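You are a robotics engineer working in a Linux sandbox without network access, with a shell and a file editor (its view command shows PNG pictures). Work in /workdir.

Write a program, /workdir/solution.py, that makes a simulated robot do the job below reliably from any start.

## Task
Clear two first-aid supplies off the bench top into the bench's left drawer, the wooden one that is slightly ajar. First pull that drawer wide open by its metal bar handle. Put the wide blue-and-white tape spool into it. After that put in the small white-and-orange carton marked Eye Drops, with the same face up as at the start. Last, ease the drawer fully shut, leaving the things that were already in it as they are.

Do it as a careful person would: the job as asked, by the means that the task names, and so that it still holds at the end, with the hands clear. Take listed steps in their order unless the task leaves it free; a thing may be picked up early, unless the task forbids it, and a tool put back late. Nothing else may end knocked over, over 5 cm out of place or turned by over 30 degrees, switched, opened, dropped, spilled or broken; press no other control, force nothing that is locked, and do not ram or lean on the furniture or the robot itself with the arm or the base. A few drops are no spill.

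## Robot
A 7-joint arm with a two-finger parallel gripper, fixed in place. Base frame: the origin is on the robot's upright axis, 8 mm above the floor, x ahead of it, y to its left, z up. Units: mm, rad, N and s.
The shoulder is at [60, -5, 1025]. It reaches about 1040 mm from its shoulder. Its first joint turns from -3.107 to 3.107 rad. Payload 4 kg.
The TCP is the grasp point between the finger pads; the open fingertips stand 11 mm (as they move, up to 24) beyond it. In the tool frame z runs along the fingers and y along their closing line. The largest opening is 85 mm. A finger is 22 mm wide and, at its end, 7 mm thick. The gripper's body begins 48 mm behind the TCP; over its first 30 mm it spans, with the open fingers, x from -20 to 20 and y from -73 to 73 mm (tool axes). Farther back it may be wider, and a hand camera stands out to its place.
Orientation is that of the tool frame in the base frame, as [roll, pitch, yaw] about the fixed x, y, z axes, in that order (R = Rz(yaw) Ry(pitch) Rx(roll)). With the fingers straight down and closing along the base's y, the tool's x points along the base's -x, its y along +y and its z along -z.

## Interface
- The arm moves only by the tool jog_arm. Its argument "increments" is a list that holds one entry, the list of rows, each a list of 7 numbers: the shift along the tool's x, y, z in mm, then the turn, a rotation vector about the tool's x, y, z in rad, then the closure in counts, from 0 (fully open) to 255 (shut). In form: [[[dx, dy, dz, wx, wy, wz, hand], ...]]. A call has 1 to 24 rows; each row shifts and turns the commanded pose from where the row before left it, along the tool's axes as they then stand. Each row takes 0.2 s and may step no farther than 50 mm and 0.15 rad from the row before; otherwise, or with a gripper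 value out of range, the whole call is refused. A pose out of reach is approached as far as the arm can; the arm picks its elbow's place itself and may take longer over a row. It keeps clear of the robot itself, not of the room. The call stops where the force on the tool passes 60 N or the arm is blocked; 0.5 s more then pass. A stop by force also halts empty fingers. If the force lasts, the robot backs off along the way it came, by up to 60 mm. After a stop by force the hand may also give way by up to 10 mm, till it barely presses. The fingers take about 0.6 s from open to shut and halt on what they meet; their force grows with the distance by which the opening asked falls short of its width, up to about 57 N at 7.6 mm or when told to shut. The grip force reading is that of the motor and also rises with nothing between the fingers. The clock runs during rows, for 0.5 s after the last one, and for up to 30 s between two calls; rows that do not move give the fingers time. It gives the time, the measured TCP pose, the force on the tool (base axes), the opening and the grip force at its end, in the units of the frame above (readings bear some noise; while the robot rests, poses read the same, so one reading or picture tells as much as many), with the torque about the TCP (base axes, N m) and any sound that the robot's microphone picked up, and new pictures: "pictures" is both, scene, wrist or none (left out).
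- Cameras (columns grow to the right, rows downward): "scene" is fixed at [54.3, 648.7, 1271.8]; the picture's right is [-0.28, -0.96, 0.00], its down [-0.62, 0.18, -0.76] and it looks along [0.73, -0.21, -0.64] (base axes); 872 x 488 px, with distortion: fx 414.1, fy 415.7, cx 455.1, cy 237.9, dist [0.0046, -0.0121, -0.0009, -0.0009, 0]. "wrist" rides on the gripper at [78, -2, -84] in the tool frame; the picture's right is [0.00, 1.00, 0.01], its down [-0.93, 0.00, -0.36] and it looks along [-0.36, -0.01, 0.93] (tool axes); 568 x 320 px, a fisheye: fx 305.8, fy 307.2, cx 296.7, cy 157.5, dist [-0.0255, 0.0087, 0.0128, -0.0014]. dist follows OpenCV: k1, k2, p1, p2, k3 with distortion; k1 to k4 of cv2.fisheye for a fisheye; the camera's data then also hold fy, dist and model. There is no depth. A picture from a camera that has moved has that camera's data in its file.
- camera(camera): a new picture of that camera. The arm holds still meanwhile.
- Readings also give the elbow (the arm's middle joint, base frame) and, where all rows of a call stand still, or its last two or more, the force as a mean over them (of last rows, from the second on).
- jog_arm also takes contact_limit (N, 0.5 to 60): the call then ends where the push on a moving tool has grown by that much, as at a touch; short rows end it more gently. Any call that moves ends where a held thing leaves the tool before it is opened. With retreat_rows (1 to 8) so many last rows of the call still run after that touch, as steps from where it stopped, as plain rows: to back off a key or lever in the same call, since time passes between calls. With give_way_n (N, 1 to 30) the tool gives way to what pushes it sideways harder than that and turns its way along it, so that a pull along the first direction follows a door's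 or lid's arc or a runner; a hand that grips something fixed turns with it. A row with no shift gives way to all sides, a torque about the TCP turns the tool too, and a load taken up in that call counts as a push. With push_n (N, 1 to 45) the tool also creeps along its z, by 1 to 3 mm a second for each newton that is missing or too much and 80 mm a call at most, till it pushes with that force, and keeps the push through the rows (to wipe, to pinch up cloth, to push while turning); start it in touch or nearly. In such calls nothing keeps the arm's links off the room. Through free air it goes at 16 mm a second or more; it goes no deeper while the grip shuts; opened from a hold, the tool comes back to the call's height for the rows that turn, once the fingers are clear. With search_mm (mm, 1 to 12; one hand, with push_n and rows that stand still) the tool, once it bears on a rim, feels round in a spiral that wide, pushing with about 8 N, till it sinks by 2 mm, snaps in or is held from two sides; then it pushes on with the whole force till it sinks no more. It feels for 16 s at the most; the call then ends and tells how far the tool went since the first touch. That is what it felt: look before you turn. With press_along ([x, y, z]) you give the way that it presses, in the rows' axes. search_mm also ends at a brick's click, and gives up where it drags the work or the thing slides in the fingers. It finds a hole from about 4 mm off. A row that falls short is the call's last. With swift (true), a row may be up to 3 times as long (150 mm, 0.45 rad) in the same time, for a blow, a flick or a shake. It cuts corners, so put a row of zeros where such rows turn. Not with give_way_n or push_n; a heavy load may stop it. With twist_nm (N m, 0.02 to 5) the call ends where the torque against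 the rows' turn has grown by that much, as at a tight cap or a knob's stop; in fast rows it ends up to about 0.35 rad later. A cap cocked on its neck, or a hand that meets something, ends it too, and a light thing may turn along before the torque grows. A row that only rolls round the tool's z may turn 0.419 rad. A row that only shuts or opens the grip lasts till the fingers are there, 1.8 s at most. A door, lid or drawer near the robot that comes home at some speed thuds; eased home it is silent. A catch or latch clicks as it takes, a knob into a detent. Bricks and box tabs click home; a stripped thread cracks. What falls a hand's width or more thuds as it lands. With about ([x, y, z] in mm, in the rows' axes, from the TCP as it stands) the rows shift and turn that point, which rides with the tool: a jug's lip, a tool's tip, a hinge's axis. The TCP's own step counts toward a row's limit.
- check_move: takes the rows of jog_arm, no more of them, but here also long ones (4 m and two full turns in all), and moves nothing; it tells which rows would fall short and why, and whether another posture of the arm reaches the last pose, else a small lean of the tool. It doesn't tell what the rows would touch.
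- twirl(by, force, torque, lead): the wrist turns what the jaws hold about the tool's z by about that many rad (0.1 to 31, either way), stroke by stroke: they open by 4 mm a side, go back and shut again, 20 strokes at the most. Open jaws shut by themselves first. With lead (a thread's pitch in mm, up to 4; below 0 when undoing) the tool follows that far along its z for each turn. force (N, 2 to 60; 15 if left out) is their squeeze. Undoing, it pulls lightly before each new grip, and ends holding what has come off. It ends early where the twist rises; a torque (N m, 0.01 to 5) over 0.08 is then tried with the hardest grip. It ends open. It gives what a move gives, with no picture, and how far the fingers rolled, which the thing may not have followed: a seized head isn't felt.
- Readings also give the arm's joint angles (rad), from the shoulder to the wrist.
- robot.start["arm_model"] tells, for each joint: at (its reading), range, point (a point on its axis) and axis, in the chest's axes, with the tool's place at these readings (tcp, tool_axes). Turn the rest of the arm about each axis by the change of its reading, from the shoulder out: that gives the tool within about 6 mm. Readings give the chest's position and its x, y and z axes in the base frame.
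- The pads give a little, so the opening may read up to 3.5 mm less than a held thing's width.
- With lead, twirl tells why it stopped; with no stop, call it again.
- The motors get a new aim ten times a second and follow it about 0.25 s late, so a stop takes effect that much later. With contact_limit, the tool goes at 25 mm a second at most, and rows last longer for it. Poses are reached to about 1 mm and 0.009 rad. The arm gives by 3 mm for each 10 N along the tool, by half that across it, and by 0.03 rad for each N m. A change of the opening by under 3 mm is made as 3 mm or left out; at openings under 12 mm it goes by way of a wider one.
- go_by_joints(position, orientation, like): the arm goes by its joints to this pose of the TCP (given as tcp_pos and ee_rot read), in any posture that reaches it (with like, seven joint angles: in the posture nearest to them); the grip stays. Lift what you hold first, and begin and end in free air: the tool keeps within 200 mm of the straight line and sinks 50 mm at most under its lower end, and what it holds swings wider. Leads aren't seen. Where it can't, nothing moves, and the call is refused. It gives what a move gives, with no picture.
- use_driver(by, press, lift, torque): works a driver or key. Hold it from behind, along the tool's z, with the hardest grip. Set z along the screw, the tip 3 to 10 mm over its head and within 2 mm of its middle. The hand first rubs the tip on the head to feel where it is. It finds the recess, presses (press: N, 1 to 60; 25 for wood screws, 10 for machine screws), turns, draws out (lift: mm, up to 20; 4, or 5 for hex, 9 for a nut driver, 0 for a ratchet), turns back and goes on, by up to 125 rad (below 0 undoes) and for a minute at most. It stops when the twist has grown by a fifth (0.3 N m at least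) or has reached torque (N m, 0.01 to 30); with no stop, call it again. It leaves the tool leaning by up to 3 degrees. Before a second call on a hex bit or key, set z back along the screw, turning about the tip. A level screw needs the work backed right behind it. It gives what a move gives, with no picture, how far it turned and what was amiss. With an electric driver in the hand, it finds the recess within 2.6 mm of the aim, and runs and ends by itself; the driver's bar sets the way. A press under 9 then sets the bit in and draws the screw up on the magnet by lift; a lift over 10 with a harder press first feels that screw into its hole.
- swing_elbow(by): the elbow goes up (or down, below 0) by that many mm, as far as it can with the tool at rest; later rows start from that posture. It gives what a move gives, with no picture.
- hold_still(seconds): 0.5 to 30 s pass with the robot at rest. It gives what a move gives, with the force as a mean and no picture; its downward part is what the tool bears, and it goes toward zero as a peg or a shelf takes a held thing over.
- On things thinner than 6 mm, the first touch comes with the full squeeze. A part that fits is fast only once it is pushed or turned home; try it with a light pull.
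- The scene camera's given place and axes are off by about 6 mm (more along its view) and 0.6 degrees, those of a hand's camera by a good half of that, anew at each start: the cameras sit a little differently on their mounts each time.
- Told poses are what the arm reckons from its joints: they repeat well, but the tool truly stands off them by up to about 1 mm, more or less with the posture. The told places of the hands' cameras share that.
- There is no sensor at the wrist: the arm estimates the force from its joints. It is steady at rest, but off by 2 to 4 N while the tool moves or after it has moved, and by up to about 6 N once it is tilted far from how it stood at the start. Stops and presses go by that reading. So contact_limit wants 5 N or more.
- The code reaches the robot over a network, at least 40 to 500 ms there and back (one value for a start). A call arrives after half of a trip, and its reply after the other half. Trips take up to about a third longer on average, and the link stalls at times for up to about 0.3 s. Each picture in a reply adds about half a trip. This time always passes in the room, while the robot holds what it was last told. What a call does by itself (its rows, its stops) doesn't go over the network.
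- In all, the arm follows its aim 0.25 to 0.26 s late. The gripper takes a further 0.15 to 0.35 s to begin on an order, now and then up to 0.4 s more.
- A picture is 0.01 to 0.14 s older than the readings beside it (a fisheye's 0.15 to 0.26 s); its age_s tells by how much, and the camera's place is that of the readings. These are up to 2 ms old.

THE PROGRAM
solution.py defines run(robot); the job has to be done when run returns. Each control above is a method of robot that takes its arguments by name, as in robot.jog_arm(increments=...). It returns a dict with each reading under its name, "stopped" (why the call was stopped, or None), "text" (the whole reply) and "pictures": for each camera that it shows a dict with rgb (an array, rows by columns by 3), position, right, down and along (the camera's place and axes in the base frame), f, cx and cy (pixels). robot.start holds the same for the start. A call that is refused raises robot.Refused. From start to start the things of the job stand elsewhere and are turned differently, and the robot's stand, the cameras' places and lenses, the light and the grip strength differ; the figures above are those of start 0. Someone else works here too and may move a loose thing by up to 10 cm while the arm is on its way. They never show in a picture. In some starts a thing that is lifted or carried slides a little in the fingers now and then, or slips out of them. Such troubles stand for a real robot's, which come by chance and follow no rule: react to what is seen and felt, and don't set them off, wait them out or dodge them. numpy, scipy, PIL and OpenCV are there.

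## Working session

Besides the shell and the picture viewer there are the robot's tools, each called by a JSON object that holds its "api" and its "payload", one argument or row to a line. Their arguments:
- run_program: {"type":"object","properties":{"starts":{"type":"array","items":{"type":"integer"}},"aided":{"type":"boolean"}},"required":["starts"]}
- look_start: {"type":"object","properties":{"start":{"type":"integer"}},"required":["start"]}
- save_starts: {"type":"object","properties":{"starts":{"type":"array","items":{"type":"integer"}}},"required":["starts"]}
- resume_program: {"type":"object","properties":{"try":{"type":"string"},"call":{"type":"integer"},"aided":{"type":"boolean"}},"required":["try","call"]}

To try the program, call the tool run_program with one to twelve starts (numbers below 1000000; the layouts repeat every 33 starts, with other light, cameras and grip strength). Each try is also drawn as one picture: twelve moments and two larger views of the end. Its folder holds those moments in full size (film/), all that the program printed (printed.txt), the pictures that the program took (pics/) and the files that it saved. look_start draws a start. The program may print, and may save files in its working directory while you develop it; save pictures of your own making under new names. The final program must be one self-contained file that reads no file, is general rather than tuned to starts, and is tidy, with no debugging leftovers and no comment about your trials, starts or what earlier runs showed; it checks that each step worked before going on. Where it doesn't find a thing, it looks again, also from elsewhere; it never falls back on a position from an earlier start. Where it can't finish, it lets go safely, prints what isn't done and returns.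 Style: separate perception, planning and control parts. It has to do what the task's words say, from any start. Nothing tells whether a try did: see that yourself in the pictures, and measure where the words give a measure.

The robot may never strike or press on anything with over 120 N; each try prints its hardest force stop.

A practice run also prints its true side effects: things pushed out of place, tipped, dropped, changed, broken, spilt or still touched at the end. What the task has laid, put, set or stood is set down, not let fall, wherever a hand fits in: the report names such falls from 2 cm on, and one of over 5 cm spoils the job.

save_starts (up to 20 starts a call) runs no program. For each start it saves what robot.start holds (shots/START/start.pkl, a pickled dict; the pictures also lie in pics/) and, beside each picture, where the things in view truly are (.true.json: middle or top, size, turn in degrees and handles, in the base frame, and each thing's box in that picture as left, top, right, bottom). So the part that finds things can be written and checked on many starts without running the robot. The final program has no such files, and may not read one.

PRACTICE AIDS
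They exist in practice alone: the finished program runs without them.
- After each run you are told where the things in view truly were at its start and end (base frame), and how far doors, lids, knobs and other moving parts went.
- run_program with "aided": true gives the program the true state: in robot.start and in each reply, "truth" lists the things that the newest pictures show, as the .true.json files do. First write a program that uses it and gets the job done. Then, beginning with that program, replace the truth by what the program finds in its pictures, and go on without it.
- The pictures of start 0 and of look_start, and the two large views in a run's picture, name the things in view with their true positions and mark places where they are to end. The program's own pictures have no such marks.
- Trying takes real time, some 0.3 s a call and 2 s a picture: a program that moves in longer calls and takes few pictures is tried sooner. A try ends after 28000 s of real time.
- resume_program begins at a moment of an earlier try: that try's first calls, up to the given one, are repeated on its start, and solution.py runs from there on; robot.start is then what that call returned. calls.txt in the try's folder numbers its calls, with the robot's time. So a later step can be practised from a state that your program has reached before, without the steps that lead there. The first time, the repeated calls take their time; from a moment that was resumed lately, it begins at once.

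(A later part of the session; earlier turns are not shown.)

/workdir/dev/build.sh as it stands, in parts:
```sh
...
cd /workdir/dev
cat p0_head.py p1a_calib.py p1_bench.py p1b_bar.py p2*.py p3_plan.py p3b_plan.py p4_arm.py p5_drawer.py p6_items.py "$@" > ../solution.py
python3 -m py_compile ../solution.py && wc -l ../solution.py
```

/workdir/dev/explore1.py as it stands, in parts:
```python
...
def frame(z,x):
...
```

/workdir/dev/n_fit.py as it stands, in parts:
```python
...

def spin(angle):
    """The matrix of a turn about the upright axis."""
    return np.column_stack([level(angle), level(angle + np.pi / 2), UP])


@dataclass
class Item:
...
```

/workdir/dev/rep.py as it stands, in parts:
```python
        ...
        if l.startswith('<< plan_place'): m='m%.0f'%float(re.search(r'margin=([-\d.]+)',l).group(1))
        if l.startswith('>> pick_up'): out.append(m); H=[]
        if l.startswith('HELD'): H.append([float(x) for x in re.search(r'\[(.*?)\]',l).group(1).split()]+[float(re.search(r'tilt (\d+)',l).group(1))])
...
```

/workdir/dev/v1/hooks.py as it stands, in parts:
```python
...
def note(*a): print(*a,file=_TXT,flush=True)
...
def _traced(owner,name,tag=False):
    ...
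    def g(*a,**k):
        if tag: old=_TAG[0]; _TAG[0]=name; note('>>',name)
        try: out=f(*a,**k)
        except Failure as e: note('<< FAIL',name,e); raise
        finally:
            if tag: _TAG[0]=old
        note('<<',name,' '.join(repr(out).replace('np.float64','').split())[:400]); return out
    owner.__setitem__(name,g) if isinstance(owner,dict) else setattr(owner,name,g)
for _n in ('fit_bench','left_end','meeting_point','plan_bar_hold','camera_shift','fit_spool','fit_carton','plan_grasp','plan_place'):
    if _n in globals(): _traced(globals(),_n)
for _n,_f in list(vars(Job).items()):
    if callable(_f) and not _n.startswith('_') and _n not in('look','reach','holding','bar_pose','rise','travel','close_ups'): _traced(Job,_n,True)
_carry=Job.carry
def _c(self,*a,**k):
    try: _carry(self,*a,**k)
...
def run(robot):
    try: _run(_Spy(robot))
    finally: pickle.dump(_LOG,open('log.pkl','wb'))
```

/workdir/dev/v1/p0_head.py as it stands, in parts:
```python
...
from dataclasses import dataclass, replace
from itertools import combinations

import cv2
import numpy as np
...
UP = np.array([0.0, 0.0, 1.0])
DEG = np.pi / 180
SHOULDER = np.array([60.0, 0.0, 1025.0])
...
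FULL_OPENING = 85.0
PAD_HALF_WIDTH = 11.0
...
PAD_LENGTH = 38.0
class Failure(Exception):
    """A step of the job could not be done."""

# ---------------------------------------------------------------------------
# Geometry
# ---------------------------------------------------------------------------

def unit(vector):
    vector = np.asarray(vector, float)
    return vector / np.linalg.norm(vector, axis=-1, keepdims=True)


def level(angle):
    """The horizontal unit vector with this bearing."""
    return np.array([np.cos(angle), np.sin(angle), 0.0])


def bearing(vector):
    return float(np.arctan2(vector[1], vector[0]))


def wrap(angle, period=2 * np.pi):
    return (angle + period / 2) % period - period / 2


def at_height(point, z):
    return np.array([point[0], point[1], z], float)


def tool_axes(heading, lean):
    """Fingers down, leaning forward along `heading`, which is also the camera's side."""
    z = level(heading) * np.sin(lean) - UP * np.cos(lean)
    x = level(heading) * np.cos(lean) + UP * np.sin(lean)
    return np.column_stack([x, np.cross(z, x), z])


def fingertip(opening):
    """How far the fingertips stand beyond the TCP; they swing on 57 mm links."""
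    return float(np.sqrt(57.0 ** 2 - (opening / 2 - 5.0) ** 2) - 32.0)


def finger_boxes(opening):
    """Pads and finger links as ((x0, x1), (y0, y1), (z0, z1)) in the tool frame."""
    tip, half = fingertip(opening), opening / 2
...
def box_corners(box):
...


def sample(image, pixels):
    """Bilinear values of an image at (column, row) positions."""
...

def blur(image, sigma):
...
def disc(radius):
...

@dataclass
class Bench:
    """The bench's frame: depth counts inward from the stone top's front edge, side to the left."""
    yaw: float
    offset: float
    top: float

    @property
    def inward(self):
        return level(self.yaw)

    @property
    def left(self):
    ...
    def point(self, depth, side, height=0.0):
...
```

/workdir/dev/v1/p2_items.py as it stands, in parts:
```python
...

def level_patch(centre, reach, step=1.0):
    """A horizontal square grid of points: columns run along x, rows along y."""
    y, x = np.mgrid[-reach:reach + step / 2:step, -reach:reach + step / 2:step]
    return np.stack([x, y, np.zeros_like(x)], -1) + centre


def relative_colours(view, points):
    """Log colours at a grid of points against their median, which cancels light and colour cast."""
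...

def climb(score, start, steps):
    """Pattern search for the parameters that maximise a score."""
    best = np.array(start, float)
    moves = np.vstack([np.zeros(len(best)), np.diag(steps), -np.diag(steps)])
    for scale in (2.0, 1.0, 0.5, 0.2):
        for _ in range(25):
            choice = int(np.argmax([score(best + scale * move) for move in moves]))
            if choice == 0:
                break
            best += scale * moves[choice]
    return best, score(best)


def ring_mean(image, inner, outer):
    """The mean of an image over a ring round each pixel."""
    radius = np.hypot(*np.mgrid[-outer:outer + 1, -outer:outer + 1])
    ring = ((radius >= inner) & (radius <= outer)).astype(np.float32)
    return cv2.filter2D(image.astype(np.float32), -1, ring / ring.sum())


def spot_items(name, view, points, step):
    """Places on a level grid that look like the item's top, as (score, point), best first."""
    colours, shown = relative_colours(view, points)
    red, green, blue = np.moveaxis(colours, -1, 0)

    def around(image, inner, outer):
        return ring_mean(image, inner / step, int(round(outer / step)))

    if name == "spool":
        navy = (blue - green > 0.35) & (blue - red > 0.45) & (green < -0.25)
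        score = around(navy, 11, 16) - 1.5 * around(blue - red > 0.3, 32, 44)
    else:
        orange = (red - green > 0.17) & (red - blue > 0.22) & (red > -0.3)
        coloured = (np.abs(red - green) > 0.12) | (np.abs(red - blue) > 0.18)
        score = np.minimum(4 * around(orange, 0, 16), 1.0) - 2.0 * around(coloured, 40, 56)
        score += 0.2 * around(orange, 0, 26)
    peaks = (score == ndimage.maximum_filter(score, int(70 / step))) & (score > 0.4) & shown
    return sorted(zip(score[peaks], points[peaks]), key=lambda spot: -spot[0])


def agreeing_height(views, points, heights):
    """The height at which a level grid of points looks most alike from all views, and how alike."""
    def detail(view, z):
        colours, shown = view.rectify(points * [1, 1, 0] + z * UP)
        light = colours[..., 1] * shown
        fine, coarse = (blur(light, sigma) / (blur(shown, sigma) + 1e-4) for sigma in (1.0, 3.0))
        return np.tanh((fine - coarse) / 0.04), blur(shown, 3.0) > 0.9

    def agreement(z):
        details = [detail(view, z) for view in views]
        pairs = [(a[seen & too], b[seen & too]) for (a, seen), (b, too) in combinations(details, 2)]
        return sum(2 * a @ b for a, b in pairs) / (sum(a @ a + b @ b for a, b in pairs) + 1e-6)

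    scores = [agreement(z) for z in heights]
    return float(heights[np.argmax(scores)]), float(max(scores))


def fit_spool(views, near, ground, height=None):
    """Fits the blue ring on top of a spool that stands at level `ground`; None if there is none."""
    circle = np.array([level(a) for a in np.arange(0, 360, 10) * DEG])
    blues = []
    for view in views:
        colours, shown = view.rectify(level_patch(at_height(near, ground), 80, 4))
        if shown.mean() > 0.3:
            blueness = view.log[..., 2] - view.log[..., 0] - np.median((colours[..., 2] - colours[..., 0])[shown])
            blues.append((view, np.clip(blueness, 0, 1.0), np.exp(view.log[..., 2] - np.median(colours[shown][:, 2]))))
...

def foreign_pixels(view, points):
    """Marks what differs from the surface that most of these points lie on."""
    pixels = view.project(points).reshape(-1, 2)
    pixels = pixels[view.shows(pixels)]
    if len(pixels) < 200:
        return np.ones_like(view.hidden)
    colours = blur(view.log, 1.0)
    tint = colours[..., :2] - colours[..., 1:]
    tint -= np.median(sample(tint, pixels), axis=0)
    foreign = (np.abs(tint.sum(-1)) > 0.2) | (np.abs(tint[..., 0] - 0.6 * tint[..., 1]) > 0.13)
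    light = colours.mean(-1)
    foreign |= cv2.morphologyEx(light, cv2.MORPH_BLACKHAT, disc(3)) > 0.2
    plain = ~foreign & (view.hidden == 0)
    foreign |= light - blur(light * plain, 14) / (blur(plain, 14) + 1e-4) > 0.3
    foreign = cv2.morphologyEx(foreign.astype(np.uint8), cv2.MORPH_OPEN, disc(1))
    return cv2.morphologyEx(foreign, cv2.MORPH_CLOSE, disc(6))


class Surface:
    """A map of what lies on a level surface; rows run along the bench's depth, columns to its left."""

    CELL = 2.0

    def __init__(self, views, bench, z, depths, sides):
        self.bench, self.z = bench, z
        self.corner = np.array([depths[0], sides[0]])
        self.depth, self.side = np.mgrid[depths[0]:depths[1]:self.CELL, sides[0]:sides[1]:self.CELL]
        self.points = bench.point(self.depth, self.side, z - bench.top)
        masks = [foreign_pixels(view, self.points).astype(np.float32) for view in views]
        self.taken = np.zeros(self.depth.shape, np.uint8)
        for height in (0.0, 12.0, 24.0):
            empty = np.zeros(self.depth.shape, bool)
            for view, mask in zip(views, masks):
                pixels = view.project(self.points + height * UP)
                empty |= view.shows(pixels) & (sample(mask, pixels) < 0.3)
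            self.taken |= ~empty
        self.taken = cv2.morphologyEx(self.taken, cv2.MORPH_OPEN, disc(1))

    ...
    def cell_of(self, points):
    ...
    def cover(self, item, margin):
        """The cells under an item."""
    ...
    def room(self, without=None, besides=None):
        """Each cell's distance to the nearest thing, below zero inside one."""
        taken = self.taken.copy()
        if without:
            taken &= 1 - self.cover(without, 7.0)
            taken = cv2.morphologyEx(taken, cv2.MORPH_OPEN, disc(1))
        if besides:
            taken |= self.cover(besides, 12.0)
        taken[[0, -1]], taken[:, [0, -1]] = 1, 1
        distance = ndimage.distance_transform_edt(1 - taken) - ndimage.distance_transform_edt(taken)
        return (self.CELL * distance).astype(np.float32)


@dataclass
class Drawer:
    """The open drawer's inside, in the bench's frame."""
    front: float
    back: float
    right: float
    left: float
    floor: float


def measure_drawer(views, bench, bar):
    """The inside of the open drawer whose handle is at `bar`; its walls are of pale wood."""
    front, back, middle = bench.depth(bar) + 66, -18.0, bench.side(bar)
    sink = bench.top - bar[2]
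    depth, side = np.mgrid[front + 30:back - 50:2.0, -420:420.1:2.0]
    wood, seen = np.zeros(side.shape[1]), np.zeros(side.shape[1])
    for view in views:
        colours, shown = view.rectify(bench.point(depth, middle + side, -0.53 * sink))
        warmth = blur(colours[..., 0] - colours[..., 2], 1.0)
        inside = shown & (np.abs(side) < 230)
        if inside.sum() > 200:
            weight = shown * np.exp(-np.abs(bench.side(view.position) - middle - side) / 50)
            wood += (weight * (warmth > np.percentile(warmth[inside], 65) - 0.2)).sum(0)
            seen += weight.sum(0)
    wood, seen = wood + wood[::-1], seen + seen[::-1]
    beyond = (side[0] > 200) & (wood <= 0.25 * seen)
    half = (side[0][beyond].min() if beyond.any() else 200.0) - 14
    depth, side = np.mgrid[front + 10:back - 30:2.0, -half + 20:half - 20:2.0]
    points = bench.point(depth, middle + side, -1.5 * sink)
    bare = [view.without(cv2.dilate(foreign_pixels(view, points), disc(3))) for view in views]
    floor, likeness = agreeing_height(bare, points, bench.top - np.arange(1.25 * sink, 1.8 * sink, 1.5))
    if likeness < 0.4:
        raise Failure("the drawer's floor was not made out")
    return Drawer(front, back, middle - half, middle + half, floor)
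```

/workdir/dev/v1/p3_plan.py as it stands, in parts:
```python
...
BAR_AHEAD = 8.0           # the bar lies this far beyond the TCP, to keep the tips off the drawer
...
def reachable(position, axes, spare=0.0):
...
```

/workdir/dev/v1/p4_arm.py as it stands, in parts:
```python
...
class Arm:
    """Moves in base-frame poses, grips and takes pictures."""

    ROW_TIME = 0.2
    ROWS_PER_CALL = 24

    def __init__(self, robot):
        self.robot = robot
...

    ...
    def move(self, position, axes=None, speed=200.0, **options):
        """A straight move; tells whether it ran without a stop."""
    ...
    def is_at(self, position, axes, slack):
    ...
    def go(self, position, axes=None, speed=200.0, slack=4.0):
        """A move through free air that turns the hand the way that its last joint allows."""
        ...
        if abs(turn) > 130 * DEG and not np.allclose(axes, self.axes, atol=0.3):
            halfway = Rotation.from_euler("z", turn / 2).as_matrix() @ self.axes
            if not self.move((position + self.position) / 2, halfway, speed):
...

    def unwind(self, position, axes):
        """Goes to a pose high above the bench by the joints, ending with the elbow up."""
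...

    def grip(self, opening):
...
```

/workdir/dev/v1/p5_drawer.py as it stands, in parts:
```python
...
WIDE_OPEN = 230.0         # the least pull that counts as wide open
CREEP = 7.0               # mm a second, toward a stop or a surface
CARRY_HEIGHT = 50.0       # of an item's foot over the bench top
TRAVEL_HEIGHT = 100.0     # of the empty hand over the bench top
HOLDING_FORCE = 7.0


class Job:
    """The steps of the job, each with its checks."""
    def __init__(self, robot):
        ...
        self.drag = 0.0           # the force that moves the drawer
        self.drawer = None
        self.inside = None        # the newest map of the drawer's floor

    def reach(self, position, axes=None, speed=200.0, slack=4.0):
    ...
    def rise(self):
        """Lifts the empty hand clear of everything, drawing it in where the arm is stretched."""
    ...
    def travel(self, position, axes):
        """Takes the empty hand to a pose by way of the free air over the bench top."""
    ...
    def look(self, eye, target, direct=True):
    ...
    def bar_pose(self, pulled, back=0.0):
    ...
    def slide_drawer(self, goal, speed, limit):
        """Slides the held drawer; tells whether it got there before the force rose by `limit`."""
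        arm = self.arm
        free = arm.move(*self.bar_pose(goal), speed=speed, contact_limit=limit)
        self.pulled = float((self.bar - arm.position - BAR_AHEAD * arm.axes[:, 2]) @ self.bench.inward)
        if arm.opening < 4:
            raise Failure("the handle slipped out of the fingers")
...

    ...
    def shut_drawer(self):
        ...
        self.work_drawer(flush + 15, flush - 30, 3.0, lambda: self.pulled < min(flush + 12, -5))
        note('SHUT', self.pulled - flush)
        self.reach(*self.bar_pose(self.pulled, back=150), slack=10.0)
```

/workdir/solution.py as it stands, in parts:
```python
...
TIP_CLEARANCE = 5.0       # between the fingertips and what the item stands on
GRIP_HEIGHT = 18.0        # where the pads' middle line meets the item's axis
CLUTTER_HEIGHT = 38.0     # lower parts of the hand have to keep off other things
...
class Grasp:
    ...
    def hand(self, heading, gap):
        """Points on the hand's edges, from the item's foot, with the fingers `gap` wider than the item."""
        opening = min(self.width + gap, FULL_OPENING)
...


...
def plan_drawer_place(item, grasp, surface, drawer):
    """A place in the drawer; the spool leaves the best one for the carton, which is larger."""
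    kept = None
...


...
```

```bash
cd /workdir/dev && python3 - <<'E'
old=open('v1/p2_items.py').read()
tail=old[old.index('# ---------------------------------------------------------------------------\n# Perception: free room'):]
head='''# ---------------------------------------------------------------------------
# Perception: the spool and the carton
# ---------------------------------------------------------------------------

# Log colours against the stone bench top, on faces that look up.
WHITE, ORANGE = np.array([0.37, 0.41, 0.51]), np.array([0.2, -0.02, -0.07])
NAVY, BORE = np.array([-0.98, -0.65, 0.17]), np.array([-1.6, -1.5, -1.0])
STONE, WOOD = np.zeros(3), np.array([-0.06, -0.17, -0.3])
SHADE = 0.55              # upright faces are darker by this much
LIGHT_AND_TINTS = np.array([[0, 1, 0], [3, -3, 0], [0, -2, 2]], np.float32).T


@dataclass
class Model:
    """What an item looks like. Its facets are (corners, normal, colour) and span -1 to 1."""
    name: str
    facets: list
    usual_size: np.ndarray
    stretches: np.ndarray     # the ways in which its size can differ
    rests: list               # the turns about x and y, in degrees, in which it can lie
    least_likeness: float


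def spool_model():
    """White tape between two navy flanges with a dark bore."""
    ring = np.array([level(angle) for angle in np.arange(0, 360, 18) * DEG])
    facets = [(np.array([a + half * UP, b + half * UP, b - half * UP, a - half * UP]), unit(a + b), colour)
              for half, colour in ((1.0, NAVY), (0.86, WHITE)) for a, b in zip(ring, np.roll(ring, 1, 0))]
    facets += [(radius * ring + end, end, colour)
               for radius, colour in ((1.0, NAVY), (0.48, BORE)) for end in (UP, -UP)]
    return Model("spool", facets, np.array([39.0, 39.0, 26.0]), np.array([[1, 1, 0], [0, 0, 1]]),
                 [(0, 0), (90, 0)], 0.7)


def carton_model():
    """A white box with an orange band along the lower edge of its two printed faces."""
    square = np.array([[1, 1, 1], [1, 1, -1], [1, -1, -1], [1, -1, 1]], float)
    facets = [(sign * np.roll(square, axis, 1), sign * np.eye(3)[axis], WHITE)
              for axis in range(3) for sign in (1, -1)]
    band = np.array([[1, -1, 1], [1, -0.33, 1], [-1, -0.33, 1], [-1, -1, 1]])
    facets += [(band, UP, ORANGE), (band[:, [0, 2, 1]] * [1, -1, 1], np.array([0, -1, 0]), ORANGE)]
    return Model("carton", facets, np.array([54.0, 31.0, 29.0]), np.eye(3),
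                 [(0, 0), (90, 0), (180, 0), (-90, 0), (0, 90), (0, -90)], 0.55)


@dataclass
class Item:
    """An item at rest: the middle of its underside, its own axes and its size along them."""
    model: Model
    foot: np.ndarray
    axes: np.ndarray
    size: np.ndarray
    top: np.ndarray           # the face that belongs up, in its own axes

    @property
    def height(self):
        return float(np.abs(self.axes[2]) @ self.size)

    @property
    def upright(self):
        return self.axes[2] @ self.top > 0.5

    def place(self, corners):
        """The model's points in the base frame."""
        return (corners * self.size / 2) @ self.axes.T + self.foot + self.height / 2 * UP

    def outline(self, margin=0.0):
        """The corners of its plan view, from its foot."""
        corners = np.concatenate([facet[0] for facet in self.model.facets]) * (self.size / 2 + margin)
        plan = cv2.convexHull((corners @ self.axes[:2].T).astype(np.float32))[:, 0]
        return np.column_stack([plan, np.zeros(len(plan))])


'''+old[old.index('def level_patch'):old.index('def spot_items')]+'''def spot_items(model, views, points, step):
    """Places on a level grid that look like the item from above, best first."""
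    def around(image, inner, outer):
        return ring_mean(image, inner / step, int(round(outer / step)))

    upright, toppled, seen = np.zeros((3,) + points.shape[:2])
    for view in views:
        colours, shown = relative_colours(view, points)
        red, green, blue = np.moveaxis(colours, -1, 0)
        coloured = (np.abs(red - green) > 0.12) | (np.abs(red - blue) > 0.18)
        if model.name == "spool":
            navy = (blue - green > 0.35) & (blue - red > 0.45) & (green < -0.25)
            score = around(navy, 11, 16) - 1.5 * around(blue - red > 0.3, 32, 44)
        else:
            orange = (red - green > 0.17) & (red - blue > 0.22) & (red > -0.3)
            score = np.minimum(4 * around(orange, 0, 16), 1.0) - 2.0 * around(coloured, 40, 56)
            score += 0.2 * around(orange, 0, 26)
        upright = np.maximum(upright, score * shown)
        white = (green > 0.2) & (np.abs(red - green) < 0.12)
        toppled += shown * (around(white, 0, 10) + 0.3 * around(white, 0, 30) - 2 * around(white, 40, 56))
        seen += shown
    score = np.maximum(upright, 0.6 * toppled / np.maximum(seen, 1))
    peaks = (score == ndimage.maximum_filter(score, int(70 / step))) & (score > 0.35)
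    return list(points[peaks][np.argsort(-score[peaks])])


class Sighting:
    """What some views show on a level patch round a spot, to hold painted items against."""

    def __init__(self, views, centre, reach, step, backdrop):
        self.centre, self.reach, self.step, self.backdrop = centre, reach, step, backdrop
        self.eyes, self.images, self.shown = [], [], []
        for view in views:
            colours, shown = relative_colours(view, level_patch(centre, reach, step))
            self.eyes.append(view.position)
            self.images.append(colours.astype(np.float32) @ LIGHT_AND_TINTS)
            self.shown.append(shown[..., None])

    def paint(self, item, reach):
        """The item as each view would show it on the patch's middle part."""
        count = int(round(2 * reach / self.step)) + 1
        images = [np.zeros((count, count, 3), np.float32) for _ in self.eyes]
        for corners, normal, colour in item.model.facets:
            corners, normal = item.place(corners), item.axes @ normal
            colour = (colour - SHADE * (1 - normal[2]) - self.backdrop) @ LIGHT_AND_TINTS
            for eye, image in zip(self.eyes, images):
                if normal @ (eye - corners[0]) > 0:
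                    flat = eye + (corners - eye) * (self.centre[2] - eye[2]) / (corners[:, 2:] - eye[2])
                    cells = (flat - self.centre + reach)[:, :2] / self.step
                    cv2.fillConvexPoly(image, np.round(16 * cells).astype(np.int32), colour.tolist(), shift=4)
        return images

    def match(self, item):
        """How much of what is seen the item accounts for."""
        painted = self.paint(item, self.reach)
        common = sum(np.vdot(a, b) for a, b in zip(painted, self.images))
        return common / np.sqrt(sum(np.vdot(a * shown, a) for a, shown in zip(painted, self.shown)) + 1e-6)

    def likeness(self, item):
        """From -1 to 1, how well the item with a bare rim round it agrees with what is seen."""
        rim = disc(int(3 / self.step))
        near = [cv2.dilate(image.any(-1).astype(np.uint8), rim) > 0 for image in self.paint(item, self.reach)]
        return self.match(item) / np.sqrt(sum(np.sum(a[b] ** 2) for a, b in zip(self.images, near)) + 1e-6)

    def slide(self, item, within):
        """The best match of an item that is shifted about the patch's middle, and the shifted item."""
        painted = self.paint(item, self.reach - within)
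        common = sum(cv2.matchTemplate(a, b, cv2.TM_CCORR) for a, b in zip(self.images, painted))
        _, best, _, cell = cv2.minMaxLoc(common)
        shift = at_height(np.array(cell) * self.step - within, 0)
        return best / np.linalg.norm(painted), replace(item, foot=item.foot + shift)


def refine_item(item, views, backdrop, resize=False, lift=False):
    """Adjusts an item's place and turn, and if asked its size or level; returns it and its likeness."""
    sighting = Sighting(views, item.foot + item.height * UP, 72, 0.6, backdrop)
    stretches = item.model.stretches

    def adjusted(x):
        return replace(item, foot=item.foot + x[:3], axes=spin(x[3]) @ item.axes,
                       size=item.size + x[4:] @ stretches)

    steps = [1, 1, 1.5 * lift, 2 * DEG] + [1.5 * resize] * len(stretches)
    best = adjusted(climb(lambda x: sighting.match(adjusted(x)), steps))
    return best, sighting.likeness(best)


def fit_item(model, views, near, known=None, in_drawer=False):
    """The item that lies close to `near` on any face, or None; `known` is how it was first seen."""
    size = known.size if known else model.usual_size
    backdrop, within = (WOOD, 12) if in_drawer else (STONE, 24)
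    coarse, fine = (Sighting(views, near + 25 * UP, 78, step, backdrop) for step in (1.5, 0.6))
    starts = []
    for rest in Rotation.from_euler("xy", model.rests, degrees=True).as_matrix():
        items = [Item(model, near, spin(turn) @ rest, size, known.top if known else rest[2])
                 for turn in np.arange(0, 360, 10) * DEG]
        starts.append(max((coarse.slide(item, within) for item in items), key=itemgetter(0)))
    enough = 0.8 * max(match for match, _ in starts)
    fits = [refine_item(item, views, backdrop, resize=not in_drawer, lift=in_drawer)
            for match, item in starts if match > enough]
    fits = [item for item, likeness in fits
            if likeness > model.least_likeness and np.abs(np.log(np.abs(item.size) / size)).max() < 0.36]
    # Where two faces look nearly alike, the one that usually lies up is given the benefit.
    return max(fits, key=lambda item: fine.match(item) * (1.03 if item.axes[2, 2] > 0.5 else 1), default=None)


'''
head=head.replace(head[head.index('def climb'):head.index('def ring_mean')],'''def climb(score, steps):
    """Pattern search from zero for the parameters that maximise a score."""
    best = np.zeros(len(steps))
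    moves = [sign * move for move in np.diag(steps) if move.any() for sign in (1, -1)]
    for scale in (2.0, 1.0, 0.5, 0.2):
        for _ in range(25):
            better = max([best] + [best + scale * move for move in moves], key=score)
            if better is best:
                break
            best = better
    return best


''')
tail=tail.replace('def foreign_pixels',old[old.index('def agreeing_height'):old.index('def fit_spool')]+'def foreign_pixels')
tail=tail.replace('''    def __init__(self, views, bench, z, depths, sides):
        self.bench, self.z = bench, z
        self.corner = np.array([depths[0], sides[0]])
        self.depth, self.side = np.mgrid[depths[0]:depths[1]:self.CELL, sides[0]:sides[1]:self.CELL]
        self.points = bench.point(self.depth, self.side, z - bench.top)
''','''    def __init__(self, views, bench, area):
        self.views, self.bench, self.area = views, bench, area
        self.sunken = area.floor < bench.top
        self.depth, self.side = np.mgrid[area.front:area.back:self.CELL, area.right:area.left:self.CELL]
        self.points = bench.point(self.depth, self.side, area.floor - bench.top)
''')
tail=tail.replace(tail[tail.index('@dataclass\nclass Drawer'):tail.index('def measure_drawer')],'')
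tail=tail.replace('class Surface:','''@dataclass
class Area:
    """A level rectangle in the bench's frame."""
    front: float
    back: float
    right: float
    left: float
    floor: float


class Surface:''')
tail=tail.replace('return Drawer(','return Area(')
tail=tail.replace('''        return (self.CELL * distance).astype(np.float32)
''','''        return (self.CELL * distance).astype(np.float32)

    def newcomers(self, earlier):
        """Places where the views differ from earlier ones from the same viewpoints, most changed first."""
        changed, seen = np.zeros((2,) + self.depth.shape)
        for views in zip(earlier.views, self.views):
            (old, was_shown), (new, shown) = (relative_colours(view, self.points + 22 * UP) for view in views)
            changed += was_shown & shown & (np.linalg.norm(blur(new - old, 1.0) @ LIGHT_AND_TINTS, axis=-1) > 0.4)
            seen += was_shown & shown
        changed /= np.maximum(seen, 1)
        score = ring_mean(changed, 0, 7) + ring_mean(changed * (1 - earlier.taken), 0, 13)
        peaks = (score == ndimage.maximum_filter(score, 25)) & (score > 0.7)
        return list(self.points[peaks][np.argsort(-score[peaks])])
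''')
open('p2_items.py','w').write(head+tail)
s=open('p0_head.py').read()
s=s.replace('from itertools import combinations\n','from itertools import combinations\nfrom operator import itemgetter\n')
s=s.replace('def tool_axes(','''def spin(angle):
    """The matrix of a turn about the upright axis."""
    return np.column_stack([level(angle), level(angle + np.pi / 2), UP])


def tool_axes(''')
open('p0_head.py','w').write(s)
E
cat > p3b_plan.py <<'E'
# ---------------------------------------------------------------------------
# Planning: grasps and places
# ---------------------------------------------------------------------------

HAND_BOXES = [((-20, 20), (-70, 70), (-100, -48)),      # knuckles
              ((-38, 38), (-45, 45), (-150, -78)),      # palm
              ((-57, -38), (-25, 25), (-125, -88)),     # cable box
              ((38, 105), (-30, 30), (-122, -80)),      # camera
              ((-48, 80), (-48, 48), (-170, -145)),     # flange
              ((-48, 48), (-48, 48), (-350, -170))]     # wrist
TIP_CLEARANCE = 5.0       # between the fingertips and what the item stands on
GRIP_HEIGHT = 18.0        # where the pads' middle line meets the item's axis
CLUTTER_HEIGHT = 38.0     # lower parts of the hand have to keep off other things
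CARRY_HEIGHT = 50.0       # of an item's foot over the bench top
APPROACH_GAP = 24.0       # how much wider than the item the fingers come down
RELEASE_GAP = 8.0         # and how much wider they let go
GOOD_MARGIN = 14.0
MOST_ROLL = 105 * DEG
LEANS = np.array(sorted(range(-28, 65, 4), key=abs)) * DEG
TIPPING_LEANS = (60 * DEG, -30 * DEG)


@dataclass
class Grasp:
    """A hold on an item at rest. A tipping hold goes over to the other tipping lean before it lets go."""
    item: Item
    heading: float
    lean: float = 0.0
    tipping: bool = False

    @property
    def width(self):
        return float(np.ptp(self.item.outline() @ level(self.heading + np.pi / 2)))

    def pose(self, foot):
        """The tool's pose when the item's foot is at that place."""
        axes = tool_axes(self.heading, self.lean)
        height, beyond = self.item.height / 2, 0.0
        if not self.tipping:
            height = max(height, GRIP_HEIGHT)
            beyond = (GRIP_HEIGHT - TIP_CLEARANCE - PAD_HALF_WIDTH * abs(np.sin(self.lean))) / np.cos(self.lean)
        return foot + height * UP + (beyond - fingertip(self.width)) * axes[:, 2], axes

    def hand(self, gap):
        """Points on the hand's edges, from the item's foot, with the fingers `gap` wider than the item."""
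        opening = min(self.width + gap, FULL_OPENING)
        tip, half = fingertip(opening), opening / 2
        backs = [((-PAD_HALF_WIDTH, PAD_HALF_WIDTH), (-half - 13, half + 13), (tip - PAD_LENGTH, tip - 7))]
        edges = [np.linspace(a, b, 12) for box in finger_boxes(opening) + backs + HAND_BOXES
                 for a, b in combinations(box_corners(box), 2) if np.count_nonzero(a != b) == 1]
        position, axes = self.pose(np.zeros(3))
        return np.concatenate(edges) @ axes.T + position

    def roll(self, feet):
        """How far the hand is turned from the way that the arm points, with the item at these places."""
        return np.abs(wrap(self.heading - np.arctan2(feet[..., 1] - SHOULDER[1], feet[..., 0] - SHOULDER[0])))

    def reaches(self, feet, bench, spare):
        """Whether the arm can hold the item at these places and at carrying height over them."""
        lifted = feet * [1, 1, 0] + (bench.top + CARRY_HEIGHT) * UP
        return (reachable(*self.pose(feet), spare) & reachable(*self.pose(lifted), spare)
                & (self.roll(feet) < MOST_ROLL))

    def moved(self, foot, heading, lean):
        """The same hold after the hand has taken the item elsewhere."""
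        turn = tool_axes(heading, lean) @ tool_axes(self.heading, self.lean).T
        return Grasp(replace(self.item, foot=foot, axes=turn @ self.item.axes), heading, lean, self.tipping)


def plain_grasps(item):
    """Holds from above, each with its cost; fingers that close a little askew turn the item straight."""
    if item.model.name == "spool" and abs(item.axes[2, 2]) > 0.5:
        return [(Grasp(item, bearing(item.foot - SHOULDER) + turn * DEG), 0.0) for turn in range(-90, 91, 15)]
    square = [Grasp(item, bearing(sign * axis)) for axis in item.axes.T if abs(axis[2]) < 0.5 for sign in (1, -1)]
    return [(grasp.moved(item.foot, grasp.heading + skew * DEG, 0.0), 0.4 * grasp.width + 3 * abs(skew))
            for grasp in square for skew in (0, -12, 12, -24, 24)]


def tipping_grasps(item):
    """The holds that bring a toppled item's top up, or halfway if it lies on it."""
    if item.upright:
        return []
    top = item.axes @ item.top
    if top[2] < -0.5:
        side = item.axes[:, 2 if abs(item.top[1]) > 0.5 else 1]
        faces = [side, -side]
    else:
        faces = [top, -top] if item.model.name == "spool" else [top]
    return [Grasp(item, bearing(sign * face), lean, tipping=True)
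            for face in faces for sign, lean in zip((-1, 1), TIPPING_LEANS)]


def wall_margins(surface, hand, feet):
    """How far the hand stays from a drawer's walls and the bench top, with the item at these places."""
    bench, area = surface.bench, surface.area
    if not surface.sunken:
        return np.inf
    low = hand[hand[:, 2] < bench.top - area.floor + 12]
    depths, sides = low @ bench.inward, low @ bench.left
    depth, side = bench.depth(feet), bench.side(feet)
    return np.minimum.reduce([depth + depths.min() - area.front, area.back - depth - depths.max(),
                              side + sides.min() - area.right, area.left - side - sides.max()])


def plan_grasp(item, surface):
    """A hold that rights the item if there is one, else the most upright one that keeps off other things."""
    room = surface.room(without=item)

    def possible(grasp):
        return (grasp.reaches(item.foot, surface.bench, spare=5)
                and wall_margins(surface, grasp.hand(APPROACH_GAP), item.foot) > 0)

    def margin(grasp):
        hand = grasp.hand(APPROACH_GAP)
        return sample(room, surface.cell_of(item.foot + hand[hand[:, 2] < CLUTTER_HEIGHT])).min()

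    tipping = [grasp for grasp in tipping_grasps(item)
               if not surface.sunken and possible(grasp) and margin(grasp) > 5]
    if tipping:
        return max(tipping, key=margin)
    options = []
    for upright, cost in plain_grasps(item):
        grasp = next(filter(possible, (replace(upright, lean=lean) for lean in LEANS)), None)
        if grasp:
            cost += (abs(grasp.lean) + 0.05 * grasp.roll(item.foot)) / DEG + 4 * max(0.0, 10 - margin(grasp))
            options.append((cost, grasp))
    if not options:
        raise Failure(f"the hand cannot get at the {item.model.name}")
    return min(options, key=itemgetter(0))[1]


def place_margins(grasp, gap, surface, room):
    """For each cell, the room round hand and item with its foot there; none at all where out of reach."""
    hand, corners = grasp.hand(gap), grasp.item.outline()
    rim = np.linspace(corners, np.roll(corners, 1, 0), 12).reshape(-1, 3)
    cells = np.round(surface.cells(np.concatenate([hand[hand[:, 2] < CLUTTER_HEIGHT], rim]))).astype(int)
    reach = np.abs(cells).max()
    footprint = np.zeros((2 * reach + 1,) * 2, np.uint8)
    footprint[cells[:, 1] + reach, cells[:, 0] + reach] = 1
    margins = np.minimum(cv2.erode(room, footprint), wall_margins(surface, hand, surface.points))
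    return np.where(grasp.reaches(surface.points, surface.bench, spare=20), margins, -np.inf)


def plan_place(grasp, surface, room, near, enough):
    """The hold as it lets go at a place close to `near` with `enough` room, and the room that is left.

    A place on the bench top has to suit the next hold on the item as well.
    """
    lean = sum(TIPPING_LEANS) - grasp.lean if grasp.tipping else grasp.lean
    way = np.linalg.norm(surface.points - near, axis=-1)
    options = []
    for heading in surface.bench.yaw + np.arange(0, 360, 15) * DEG:
        release = grasp.moved(near, heading, lean)
        margins = place_margins(release, RELEASE_GAP, surface, room)
        if not surface.sunken:
            following = tipping_grasps(release.item) or [Grasp(release.item, heading)]
            margins = np.minimum(margins, np.max([place_margins(hold, APPROACH_GAP, surface, room)
                                                  for hold in following], axis=0))
        scores = (np.minimum(margins, enough) + 0.1 * np.minimum(margins, 2 * enough)
                  - enough * way / 3000 - 0.6 * release.roll(surface.points))
        cell = np.unravel_index(np.argmax(scores), scores.shape)
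        options.append((scores[cell], grasp.moved(surface.points[cell], heading, lean), float(margins[cell])))
    return max(options, key=itemgetter(0))[1:]


def plan_drawer_place(grasp, inside):
    """A place in the drawer; the spool leaves the best one for the carton, which is larger."""
    item, kept = grasp.item, None
    if item.model.name == "spool":
        model = carton_model()
        carton = Grasp(Item(model, item.foot, np.eye(3), 1.1 * model.usual_size, UP), 0.0)
        kept = plan_place(carton, inside, inside.room(), item.foot, GOOD_MARGIN)[0].item
    return plan_place(grasp, inside, inside.room(besides=kept), item.foot, GOOD_MARGIN)


def plan_move(item, surface, top, inside):
    """The hold as it takes an item off `surface` and as it lets go.

    The item goes into the drawer if it lies upright on the bench top and the hold fits in
    there; otherwise it goes to a handy place on the bench top, to be taken anew.
    """
    grasp = plan_grasp(item, surface)
    if item.upright and not surface.sunken:
        release, margin = plan_drawer_place(grasp, inside)
        if margin > (0.75 * GOOD_MARGIN if grasp.lean else -5.0):
            return grasp, release
    handy = top.bench.point(0, (inside.area.left + inside.area.right) / 2)
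    release, margin = plan_place(grasp, top, top.room(without=item), handy, 3 * GOOD_MARGIN)
    if margin < 0:
        raise Failure(f"no free place for the {item.model.name} is within reach")
    return grasp, release


E
cat > p6_items.py <<'E'

    # -- finding the spool and the carton

    def map_drawer(self):
        """Looks along the open drawer and maps its floor."""
        bench = self.bench
        bar = self.bar - self.pulled * bench.inward
        views = []
        for side in bench.side(bar) + np.linspace(-230, 230, 5):
            spot = bench.point(-self.pulled / 2, side)
            views.append(self.look(spot + 160 * UP, spot - 160 * UP, direct=bool(views)))
        return Surface(views, bench, self.inside.area if self.inside else measure_drawer(views, bench, bar))

    def close_ups(self, spot):
        """Three views of a spot on the bench top from different sides."""
        offsets = np.array([[-25, 110, 215], [-25, -110, 215], [-130, 0, 215]])
        return [self.look(spot + offset, spot) for offset in offsets @ spin(bearing(spot - SHOULDER)).T]

    def find_on_top(self, model, known):
        """Looks for an item on the bench top from ever more places, and maps the top."""
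        bench, middle = self.bench, self.bench.side(self.bar)
        area = Area(-10, 600, middle - 700, middle + 380, bench.top)
        for depth, asides in SURVEYS:
            survey = [self.look(bench.point(depth - 80, middle + aside, 380), bench.point(depth, middle + aside),
                                direct=False) for aside in asides]
            grid = Surface([], bench, area).points + 27 * UP
            for spot in spot_items(model, survey, grid, Surface.CELL)[:3]:
                views = self.close_ups(at_height(spot, bench.top))
                item = fit_item(model, views, at_height(spot, bench.top), known)
                if item:
                    self.top = Surface(survey + views, bench, area)
                    return item, self.top
        return None

    def find_in_drawer(self, known):
        """Looks for a lost item among what has changed in the drawer."""
        inside = self.map_drawer()
        for spot in inside.newcomers(self.inside)[:2]:
            item = fit_item(known.model, inside.views, spot, known, in_drawer=True)
            if item:
                return item, inside
        return None

    # -- moving them

    def holding(self):
        return self.arm.squeeze > HOLDING_FORCE and self.arm.opening > 15

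    def check_hold(self):
        if not self.holding():
            raise Failure("the item slipped out of the fingers")

    def over_top(self, grasp):
        """The tool's pose with the item at carrying height over its place."""
        return grasp.pose(at_height(grasp.item.foot, self.bench.top + CARRY_HEIGHT))

    def take(self, item, grasp, backdrop):
        """Grips an item after a last look at it."""
        arm = self.arm
        self.travel(*self.over_top(grasp))
        arm.grip(grasp.width + APPROACH_GAP)
        self.reach(*grasp.pose(item.foot + CARRY_HEIGHT * UP), speed=100)
        arm.rest()
        seen, likeness = refine_item(item, [arm.view()], backdrop)
        if likeness < item.model.least_likeness - 0.1 or not seen.covers(item):
            raise Failure(f"the {item.model.name} is no longer where it was seen")
        position, axes = grasp.pose(seen.foot)
        if not arm.move(position, axes, speed=25, contact_limit=8):
            if not arm.is_at(position, axes, slack=8.0):
                raise Failure(f"the fingers met something on their way round the {item.model.name}")
            arm.move(arm.position + 3 * UP)
        self.close_on(grasp.width)

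    def close_on(self, width):
        """Feels for the item's true width, then grips it lightly; small steps need a run-up."""
        arm = self.arm
        for opening in width + np.arange(2.0, -8.0, -2 / 3):
            arm.grip(opening)
            felt, touched = arm.opening, arm.squeeze > TOUCH_FORCE
            arm.grip(felt + 4)
            if touched:
                arm.grip(felt - GRIP_DEPTH)
                return self.check_hold()
        raise Failure("the fingers closed on nothing")

    def carry(self, position, axes, speed=150.0):
        arrived = self.arm.is_at(position, axes, 2.0) or self.arm.go(position, axes, speed)
        self.check_hold()
        if not arrived:
            raise Failure("the hand was held up on its way")

    def bring_over(self, release):
        """Carries the held item over its place; it crosses the top's edge only above the open drawer."""
        bench, area, goal = self.bench, self.inside.area, release.item.foot
        if bench.depth(self.arm.position) * bench.depth(goal) < 0:
            side = np.clip(bench.side(self.arm.position + goal) / 2, area.right + 80, area.left - 80)
            self.carry(*release.pose(bench.point(0, side, CARRY_HEIGHT)))
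        self.carry(*self.over_top(release))

    def set_down(self, release):
        """Lowers the held item till it is felt to stand and lets go; if it stops short, lifts it again."""
        arm = self.arm
        self.bring_over(release)
        position, axes = release.pose(release.item.foot)
        self.carry(position + CARRY_HEIGHT * UP, axes)
        for height, speed, limit in ((16, 25, 8), (-25, CREEP, 6)):
            arm.move(position + height * UP, axes, speed, contact_limit=limit)
            self.check_hold()
        if arm.position[2] > position[2] + 14:
            self.carry(*self.over_top(release), speed=80)
            return False
        self.withdraw()
        return True

    def withdraw(self):
        """Opens the fingers just enough, takes the hand straight up and opens them fully."""
        arm = self.arm
        arm.grip(arm.opening + RELEASE_GAP)
        arm.move(arm.position + 45 * UP, speed=60)
        self.rise()
        arm.grip(FULL_OPENING)

    def let_go(self):
        """Sets down what is held right where the hand is."""
        if self.holding():
            self.arm.move(self.arm.position - 280 * UP, speed=15, contact_limit=8)

    def move_item(self, item, surface):
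        """Takes an item one move further toward its place in the drawer; returns it as set down."""
        grasp, release = plan_move(item, surface, self.top, self.inside)
        self.take(item, grasp, WOOD if surface.sunken else STONE)
        self.carry(*self.over_top(grasp), speed=80)
        if self.set_down(release):
            return release.item
        for other in (self.top, self.inside):
            other.taken |= other.cover(release.item, 20.0)
        self.set_down(grasp)
        raise Failure("something was in the way at the chosen place")

    def stow(self, model):
        """Puts an item into the open drawer with the same face up, and sees that it lies there so."""
        self.inside = self.inside or self.map_drawer()
        known = None
        for _ in range(MOST_MOVES):
            found = self.find_on_top(model, known) or (known and self.find_in_drawer(known))
            if not found:
                raise Failure(f"the {model.name} was not found")
            item, surface = found
            known = known or item
            try:
                item = self.move_item(item, surface)
            except Failure as failure:
                print(f"Trying again: {failure}.")
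                self.let_go()
                self.withdraw()
                continue
            if item.foot[2] < self.bench.top:
                inside = self.map_drawer()
                seen = fit_item(model, inside.views, item.foot, known, in_drawer=True)
                if seen and seen.upright:
                    self.inside = inside
                    return
            elif surface.sunken:
                self.inside = self.map_drawer()
        raise Failure(f"the {model.name} could not be set down in the drawer")

    def give_up(self):
        """Leaves things safely as they are and draws the hand back."""
        arm = self.arm
        self.let_go()
        arm.grip(arm.opening + RELEASE_GAP)
        arm.move(arm.position - 60 * arm.axes[:, 2], speed=25, contact_limit=10)


def run(robot):
    job = Job(robot)
    steps = [("opening the drawer", job.open_drawer),
             ("putting in the tape spool", lambda: job.stow(spool_model())),
             ("putting in the eye drop carton", lambda: job.stow(carton_model())),
             ("shutting the drawer", job.shut_drawer)]
    for done, (_, step) in enumerate(steps):
        try:
            step()
        except (Failure, robot.Refused) as failure:
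            print(f"Stopped: {failure}. Not done: {', '.join(name for name, _ in steps[done:])}.")
            job.give_up()
            return
    print("The spool and the carton are in the drawer, and it is shut.")
E
python3 - <<'E'
s=open('/workdir/dev/p2_items.py').read()
s=s.replace('''        return np.column_stack([plan, np.zeros(len(plan))])
''','''        return np.column_stack([plan, np.zeros(len(plan))])

    def covers(self, other):
        """Whether the other item takes up nearly the same place."""
        gaps = (self.foot + self.outline())[:, None] - (other.foot + other.outline())
        return np.linalg.norm(gaps, axis=-1).min(0).max() < 8.0
''')
open('/workdir/dev/p2_items.py','w').write(s)
s=open('/workdir/dev/p5_drawer.py').read()
s=s.replace('''CARRY_HEIGHT = 50.0       # of an item's foot over the bench top
''','')
s=s.replace('''CREEP = 7.0               # mm a second, toward a stop or a surface
''','''CREEP = 7.0               # mm a second, down onto a surface
''')
s=s.replace('''HOLDING_FORCE = 7.0
''','''TOUCH_FORCE = 1.2         # the grip force that tells of a first touch
HOLDING_FORCE = 3.5       # and of a thing that is held
GRIP_DEPTH = 3.7          # the opening asked lies this far under the item's width
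MOST_MOVES = 12           # for one item, with those that fail
SURVEYS = [(180, (100, -100, -300)), (320, (-450, -150, 150)), (60, (220, 0, -220, -440))]   # depth, sides
''')
s=s.replace('''        self.drawer = None
        self.inside = None        # the newest map of the drawer's floor
''','''        self.top = None           # the newest map of the bench top
        self.inside = None        # and of the drawer's floor, without the item in hand
''')
s=s.replace('''        free = arm.move(*self.bar_pose(goal), speed=speed, contact_limit=limit)
        self.pulled = float((self.bar - arm.position - BAR_AHEAD * arm.axes[:, 2]) @ self.bench.inward)
''','''        (start, start_axes), (end, end_axes) = self.bar_pose(self.pulled), self.bar_pose(goal)
        side_load = arm.force - (arm.force @ inward) * inward
        free = arm.move(arm.position + end - start + arm.GIVE * side_load, end_axes @ start_axes.T @ arm.axes,
                        speed, contact_limit=limit)
        self.pulled = float((self.bar - arm.position - BAR_AHEAD * arm.axes[:, 2]) @ inward)
''').replace('''before the force rose by `limit`."""
        arm = self.arm
''','''before the force rose by `limit`."""
        arm, inward = self.arm, self.bench.inward
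''')
s=s.replace('''        note('SHUT', self.pulled - flush)
''','')
open('/workdir/dev/p5_drawer.py','w').write(s)
s=open('/workdir/dev/p4_arm.py').read()
s=s.replace('''    ROWS_PER_CALL = 24
''','''    ROWS_PER_CALL = 24
    GIVE = 0.15           # mm for each N across the tool
''')
s=s.replace(s[s.index('            halfway = Rotation'):s.index('    def unwind')],'''            if not self.move((position + self.position) / 2, spin(turn / 2) @ self.axes, speed):
                return False
        for attempt in range(3):
            if not self.move(position, axes, speed / (1 + attempt)) and not self.only_lagging():
                return False
            if self.is_at(position, axes, slack):
                return True
            self.rest()
        return self.is_at(position, axes, slack + 3.0)

    def only_lagging(self):
        """Whether the last call ended as blocked though the tool meets nothing."""
        return "blocked" in self.reading["stopped"] and np.linalg.norm(self.force) < 10

''')
open('/workdir/dev/p4_arm.py','w').write(s)
s=open('/workdir/dev/hooks.py').read()
s=s.replace("'fit_spool','fit_carton','plan_grasp','plan_place'","'fit_item','plan_grasp','plan_place','spot_items','measure_drawer'")
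s=s.replace("'travel','close_ups')","'travel','close_ups','check_hold','over_top','bring_over')")
s=s.replace("_carry=Job.carry\n","""Item.__repr__=lambda s:'%s foot%s up%s yaw%.0f size%s top%s'%(s.model.name,s.foot,np.round(s.axes[2]).astype(int),bearing(s.axes[:,0])/DEG,s.size,np.round(s.top).astype(int))
_refine=refine_item
def refine_item(*a,**k):
    o=_refine(*a,**k); note('   refine',o[0],'like %.2f'%o[1]); return o
_traced(Surface,'newcomers')
_init=Job.__init__; _J=[]
def _i(s,r): _init(s,r); _J.append(s)
Job.__init__=_i
_work=Job.work_drawer
def _w(s,*a):
    s.opened=s.pulled; _work(s,*a)
    if s.pulled<100: note('SHUT',s.pulled-s.bench.depth(s.bar)-10)
    else: s.opened=s.pulled
Job.work_drawer=_w
_carry=Job.carry
""")
s=s.replace("    finally: pickle.dump(_LOG,open('log.pkl','wb'))","""    finally:
        pickle.dump(_LOG,open('log.pkl','wb')); j=_J[0]; B=j.bench
        if B: pickle.dump(dict(pulled=getattr(j,'opened',j.pulled),bench=(B.yaw,B.offset,B.top),bar=j.bar,shift=j.arm.camera_shift),open('state.pkl','wb'))""")
open('/workdir/dev/hooks.py','w').write(s)
E
sed -i "s/m='m%.0f'%float(re.search(r'margin=(\[-\\\\d.\]+)',l).group(1))/m='m%.0f'%float(l.split()[-1][:-1])/; s/>> pick_up'/>> take') and not l.startswith('>> take_h'/" rep.py; grep -n "plan_place\|>> take" rep.py; ./build.sh hooks.py
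```

```text
8:        if l.startswith('<< plan_place'): m='m%.0f'%float(l.split()[-1][:-1])
9:        if l.startswith('>> take') and not l.startswith('>> take_h'): out.append(m); H=[]
1590 ../solution.py
```

{"api": "run_program", "payload": {
  "starts": [16,17,18,5],
  "aided": true
}}

```text
start 16: the program ran to its end; ended at 345 s after 228 calls; force stops 0; side effects: none; picture: runs/027_start16/film.png
truly, at the start (base frame, mm): left bench drawer middle [893.0, -101.0, 643.0], slid to 41.2 (shut 0.0, open 340.0); tape spool middle [685.0, -212.0, 798.0], turned 23.0 degrees; eye drop carton middle [769.0, -339.0, 800.0], turned 55.0 degrees
truly, at the end (base frame, mm): left bench drawer middle [925.0, -127.0, 643.0], slid to 0.0 (shut 0.0, open 340.0)
truly, parts that move: left bench drawer slides from 0 (shut) to 340 (open) mm: 41.2 at the start, -0 to 340.2 on the way, 0 at the end; right bench drawer slides from 0 (shut) to 340 (open) mm: 0 at the start, 0 to 0 on the way, 0 at the end
The spool and the carton are in the drawer, and it is shut.

start 17: the program ran to its end; ended at 294 s after 224 calls; force stops 0; side effects: none; picture: runs/027_start17/film.png
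truly, at the start (base frame, mm): left bench drawer middle [844.0, 57.0, 596.0], slid to 37.7 (shut 0.0, open 311.0); tape spool middle [831.0, -208.0, 740.0], turned -111.0 degrees; eye drop carton middle [736.0, -138.0, 742.0], turned -136.0 degrees
truly, at the end (base frame, mm): left bench drawer middle [872.0, 31.0, 596.0], slid to 0.0 (shut 0.0, open 311.0)
truly, parts that move: left bench drawer slides from 0 (shut) to 311 (open) mm: 37.7 at the start, -0 to 311.1 on the way, 0 at the end; right bench drawer slides from 0 (shut) to 311 (open) mm: 0 at the start, 0 to 0 on the way, 0 at the end
The spool and the carton are in the drawer, and it is shut.

start 18: the program ran to its end; ended at 429 s after 334 calls; force stops 0; side effects: none; picture: runs/027_start18/film.png
truly, at the start (base frame, mm): left bench drawer middle [356.0, -779.0, 544.0], slid to 37.3 (shut 0.0, open 308.0); tape spool middle [444.0, -707.0, 673.0], turned -119.0 degrees; eye drop carton middle [76.0, -751.0, 674.0], turned 54.0 degrees
truly, at the end (base frame, mm): left bench drawer middle [354.0, -816.0, 544.0], slid to 0.0 (shut 0.0, open 308.0)
truly, parts that move: left bench drawer slides from 0 (shut) to 308 (open) mm: 37.3 at the start, -0 to 307.6 on the way, 0 at the end; right bench drawer slides from 0 (shut) to 308 (open) mm: 0 at the start, 0 to 0 on the way, 0 at the end
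Trying again: the hand was held up on its way.
Trying again: the carton is no longer where it was seen.
Trying again: the carton is no longer where it was seen.
The spool and the carton are in the drawer, and it is shut.

start 5: the program ran to its end; ended at 362 s after 277 calls; force stops 0; side effects: none; picture: runs/027_start5/film.png
truly, at the start (base frame, mm): left bench drawer middle [850.0, -89.0, 530.0], slid to 37.8 (shut 0.0, open 312.0); tape spool middle [932.0, 39.0, 659.0], turned -71.0 degrees; eye drop carton middle [893.0, -172.0, 662.0], turned 108.0 degrees
truly, at the end (base frame, mm): left bench drawer middle [875.0, -61.0, 530.0], slid to 0.0 (shut 0.0, open 312.0)
truly, parts that move: left bench drawer slides from 0 (shut) to 312 (open) mm: 37.8 at the start, 0 to 312.2 on the way, 0 at the end
The spool and the carton are in the drawer, and it is shut.
```

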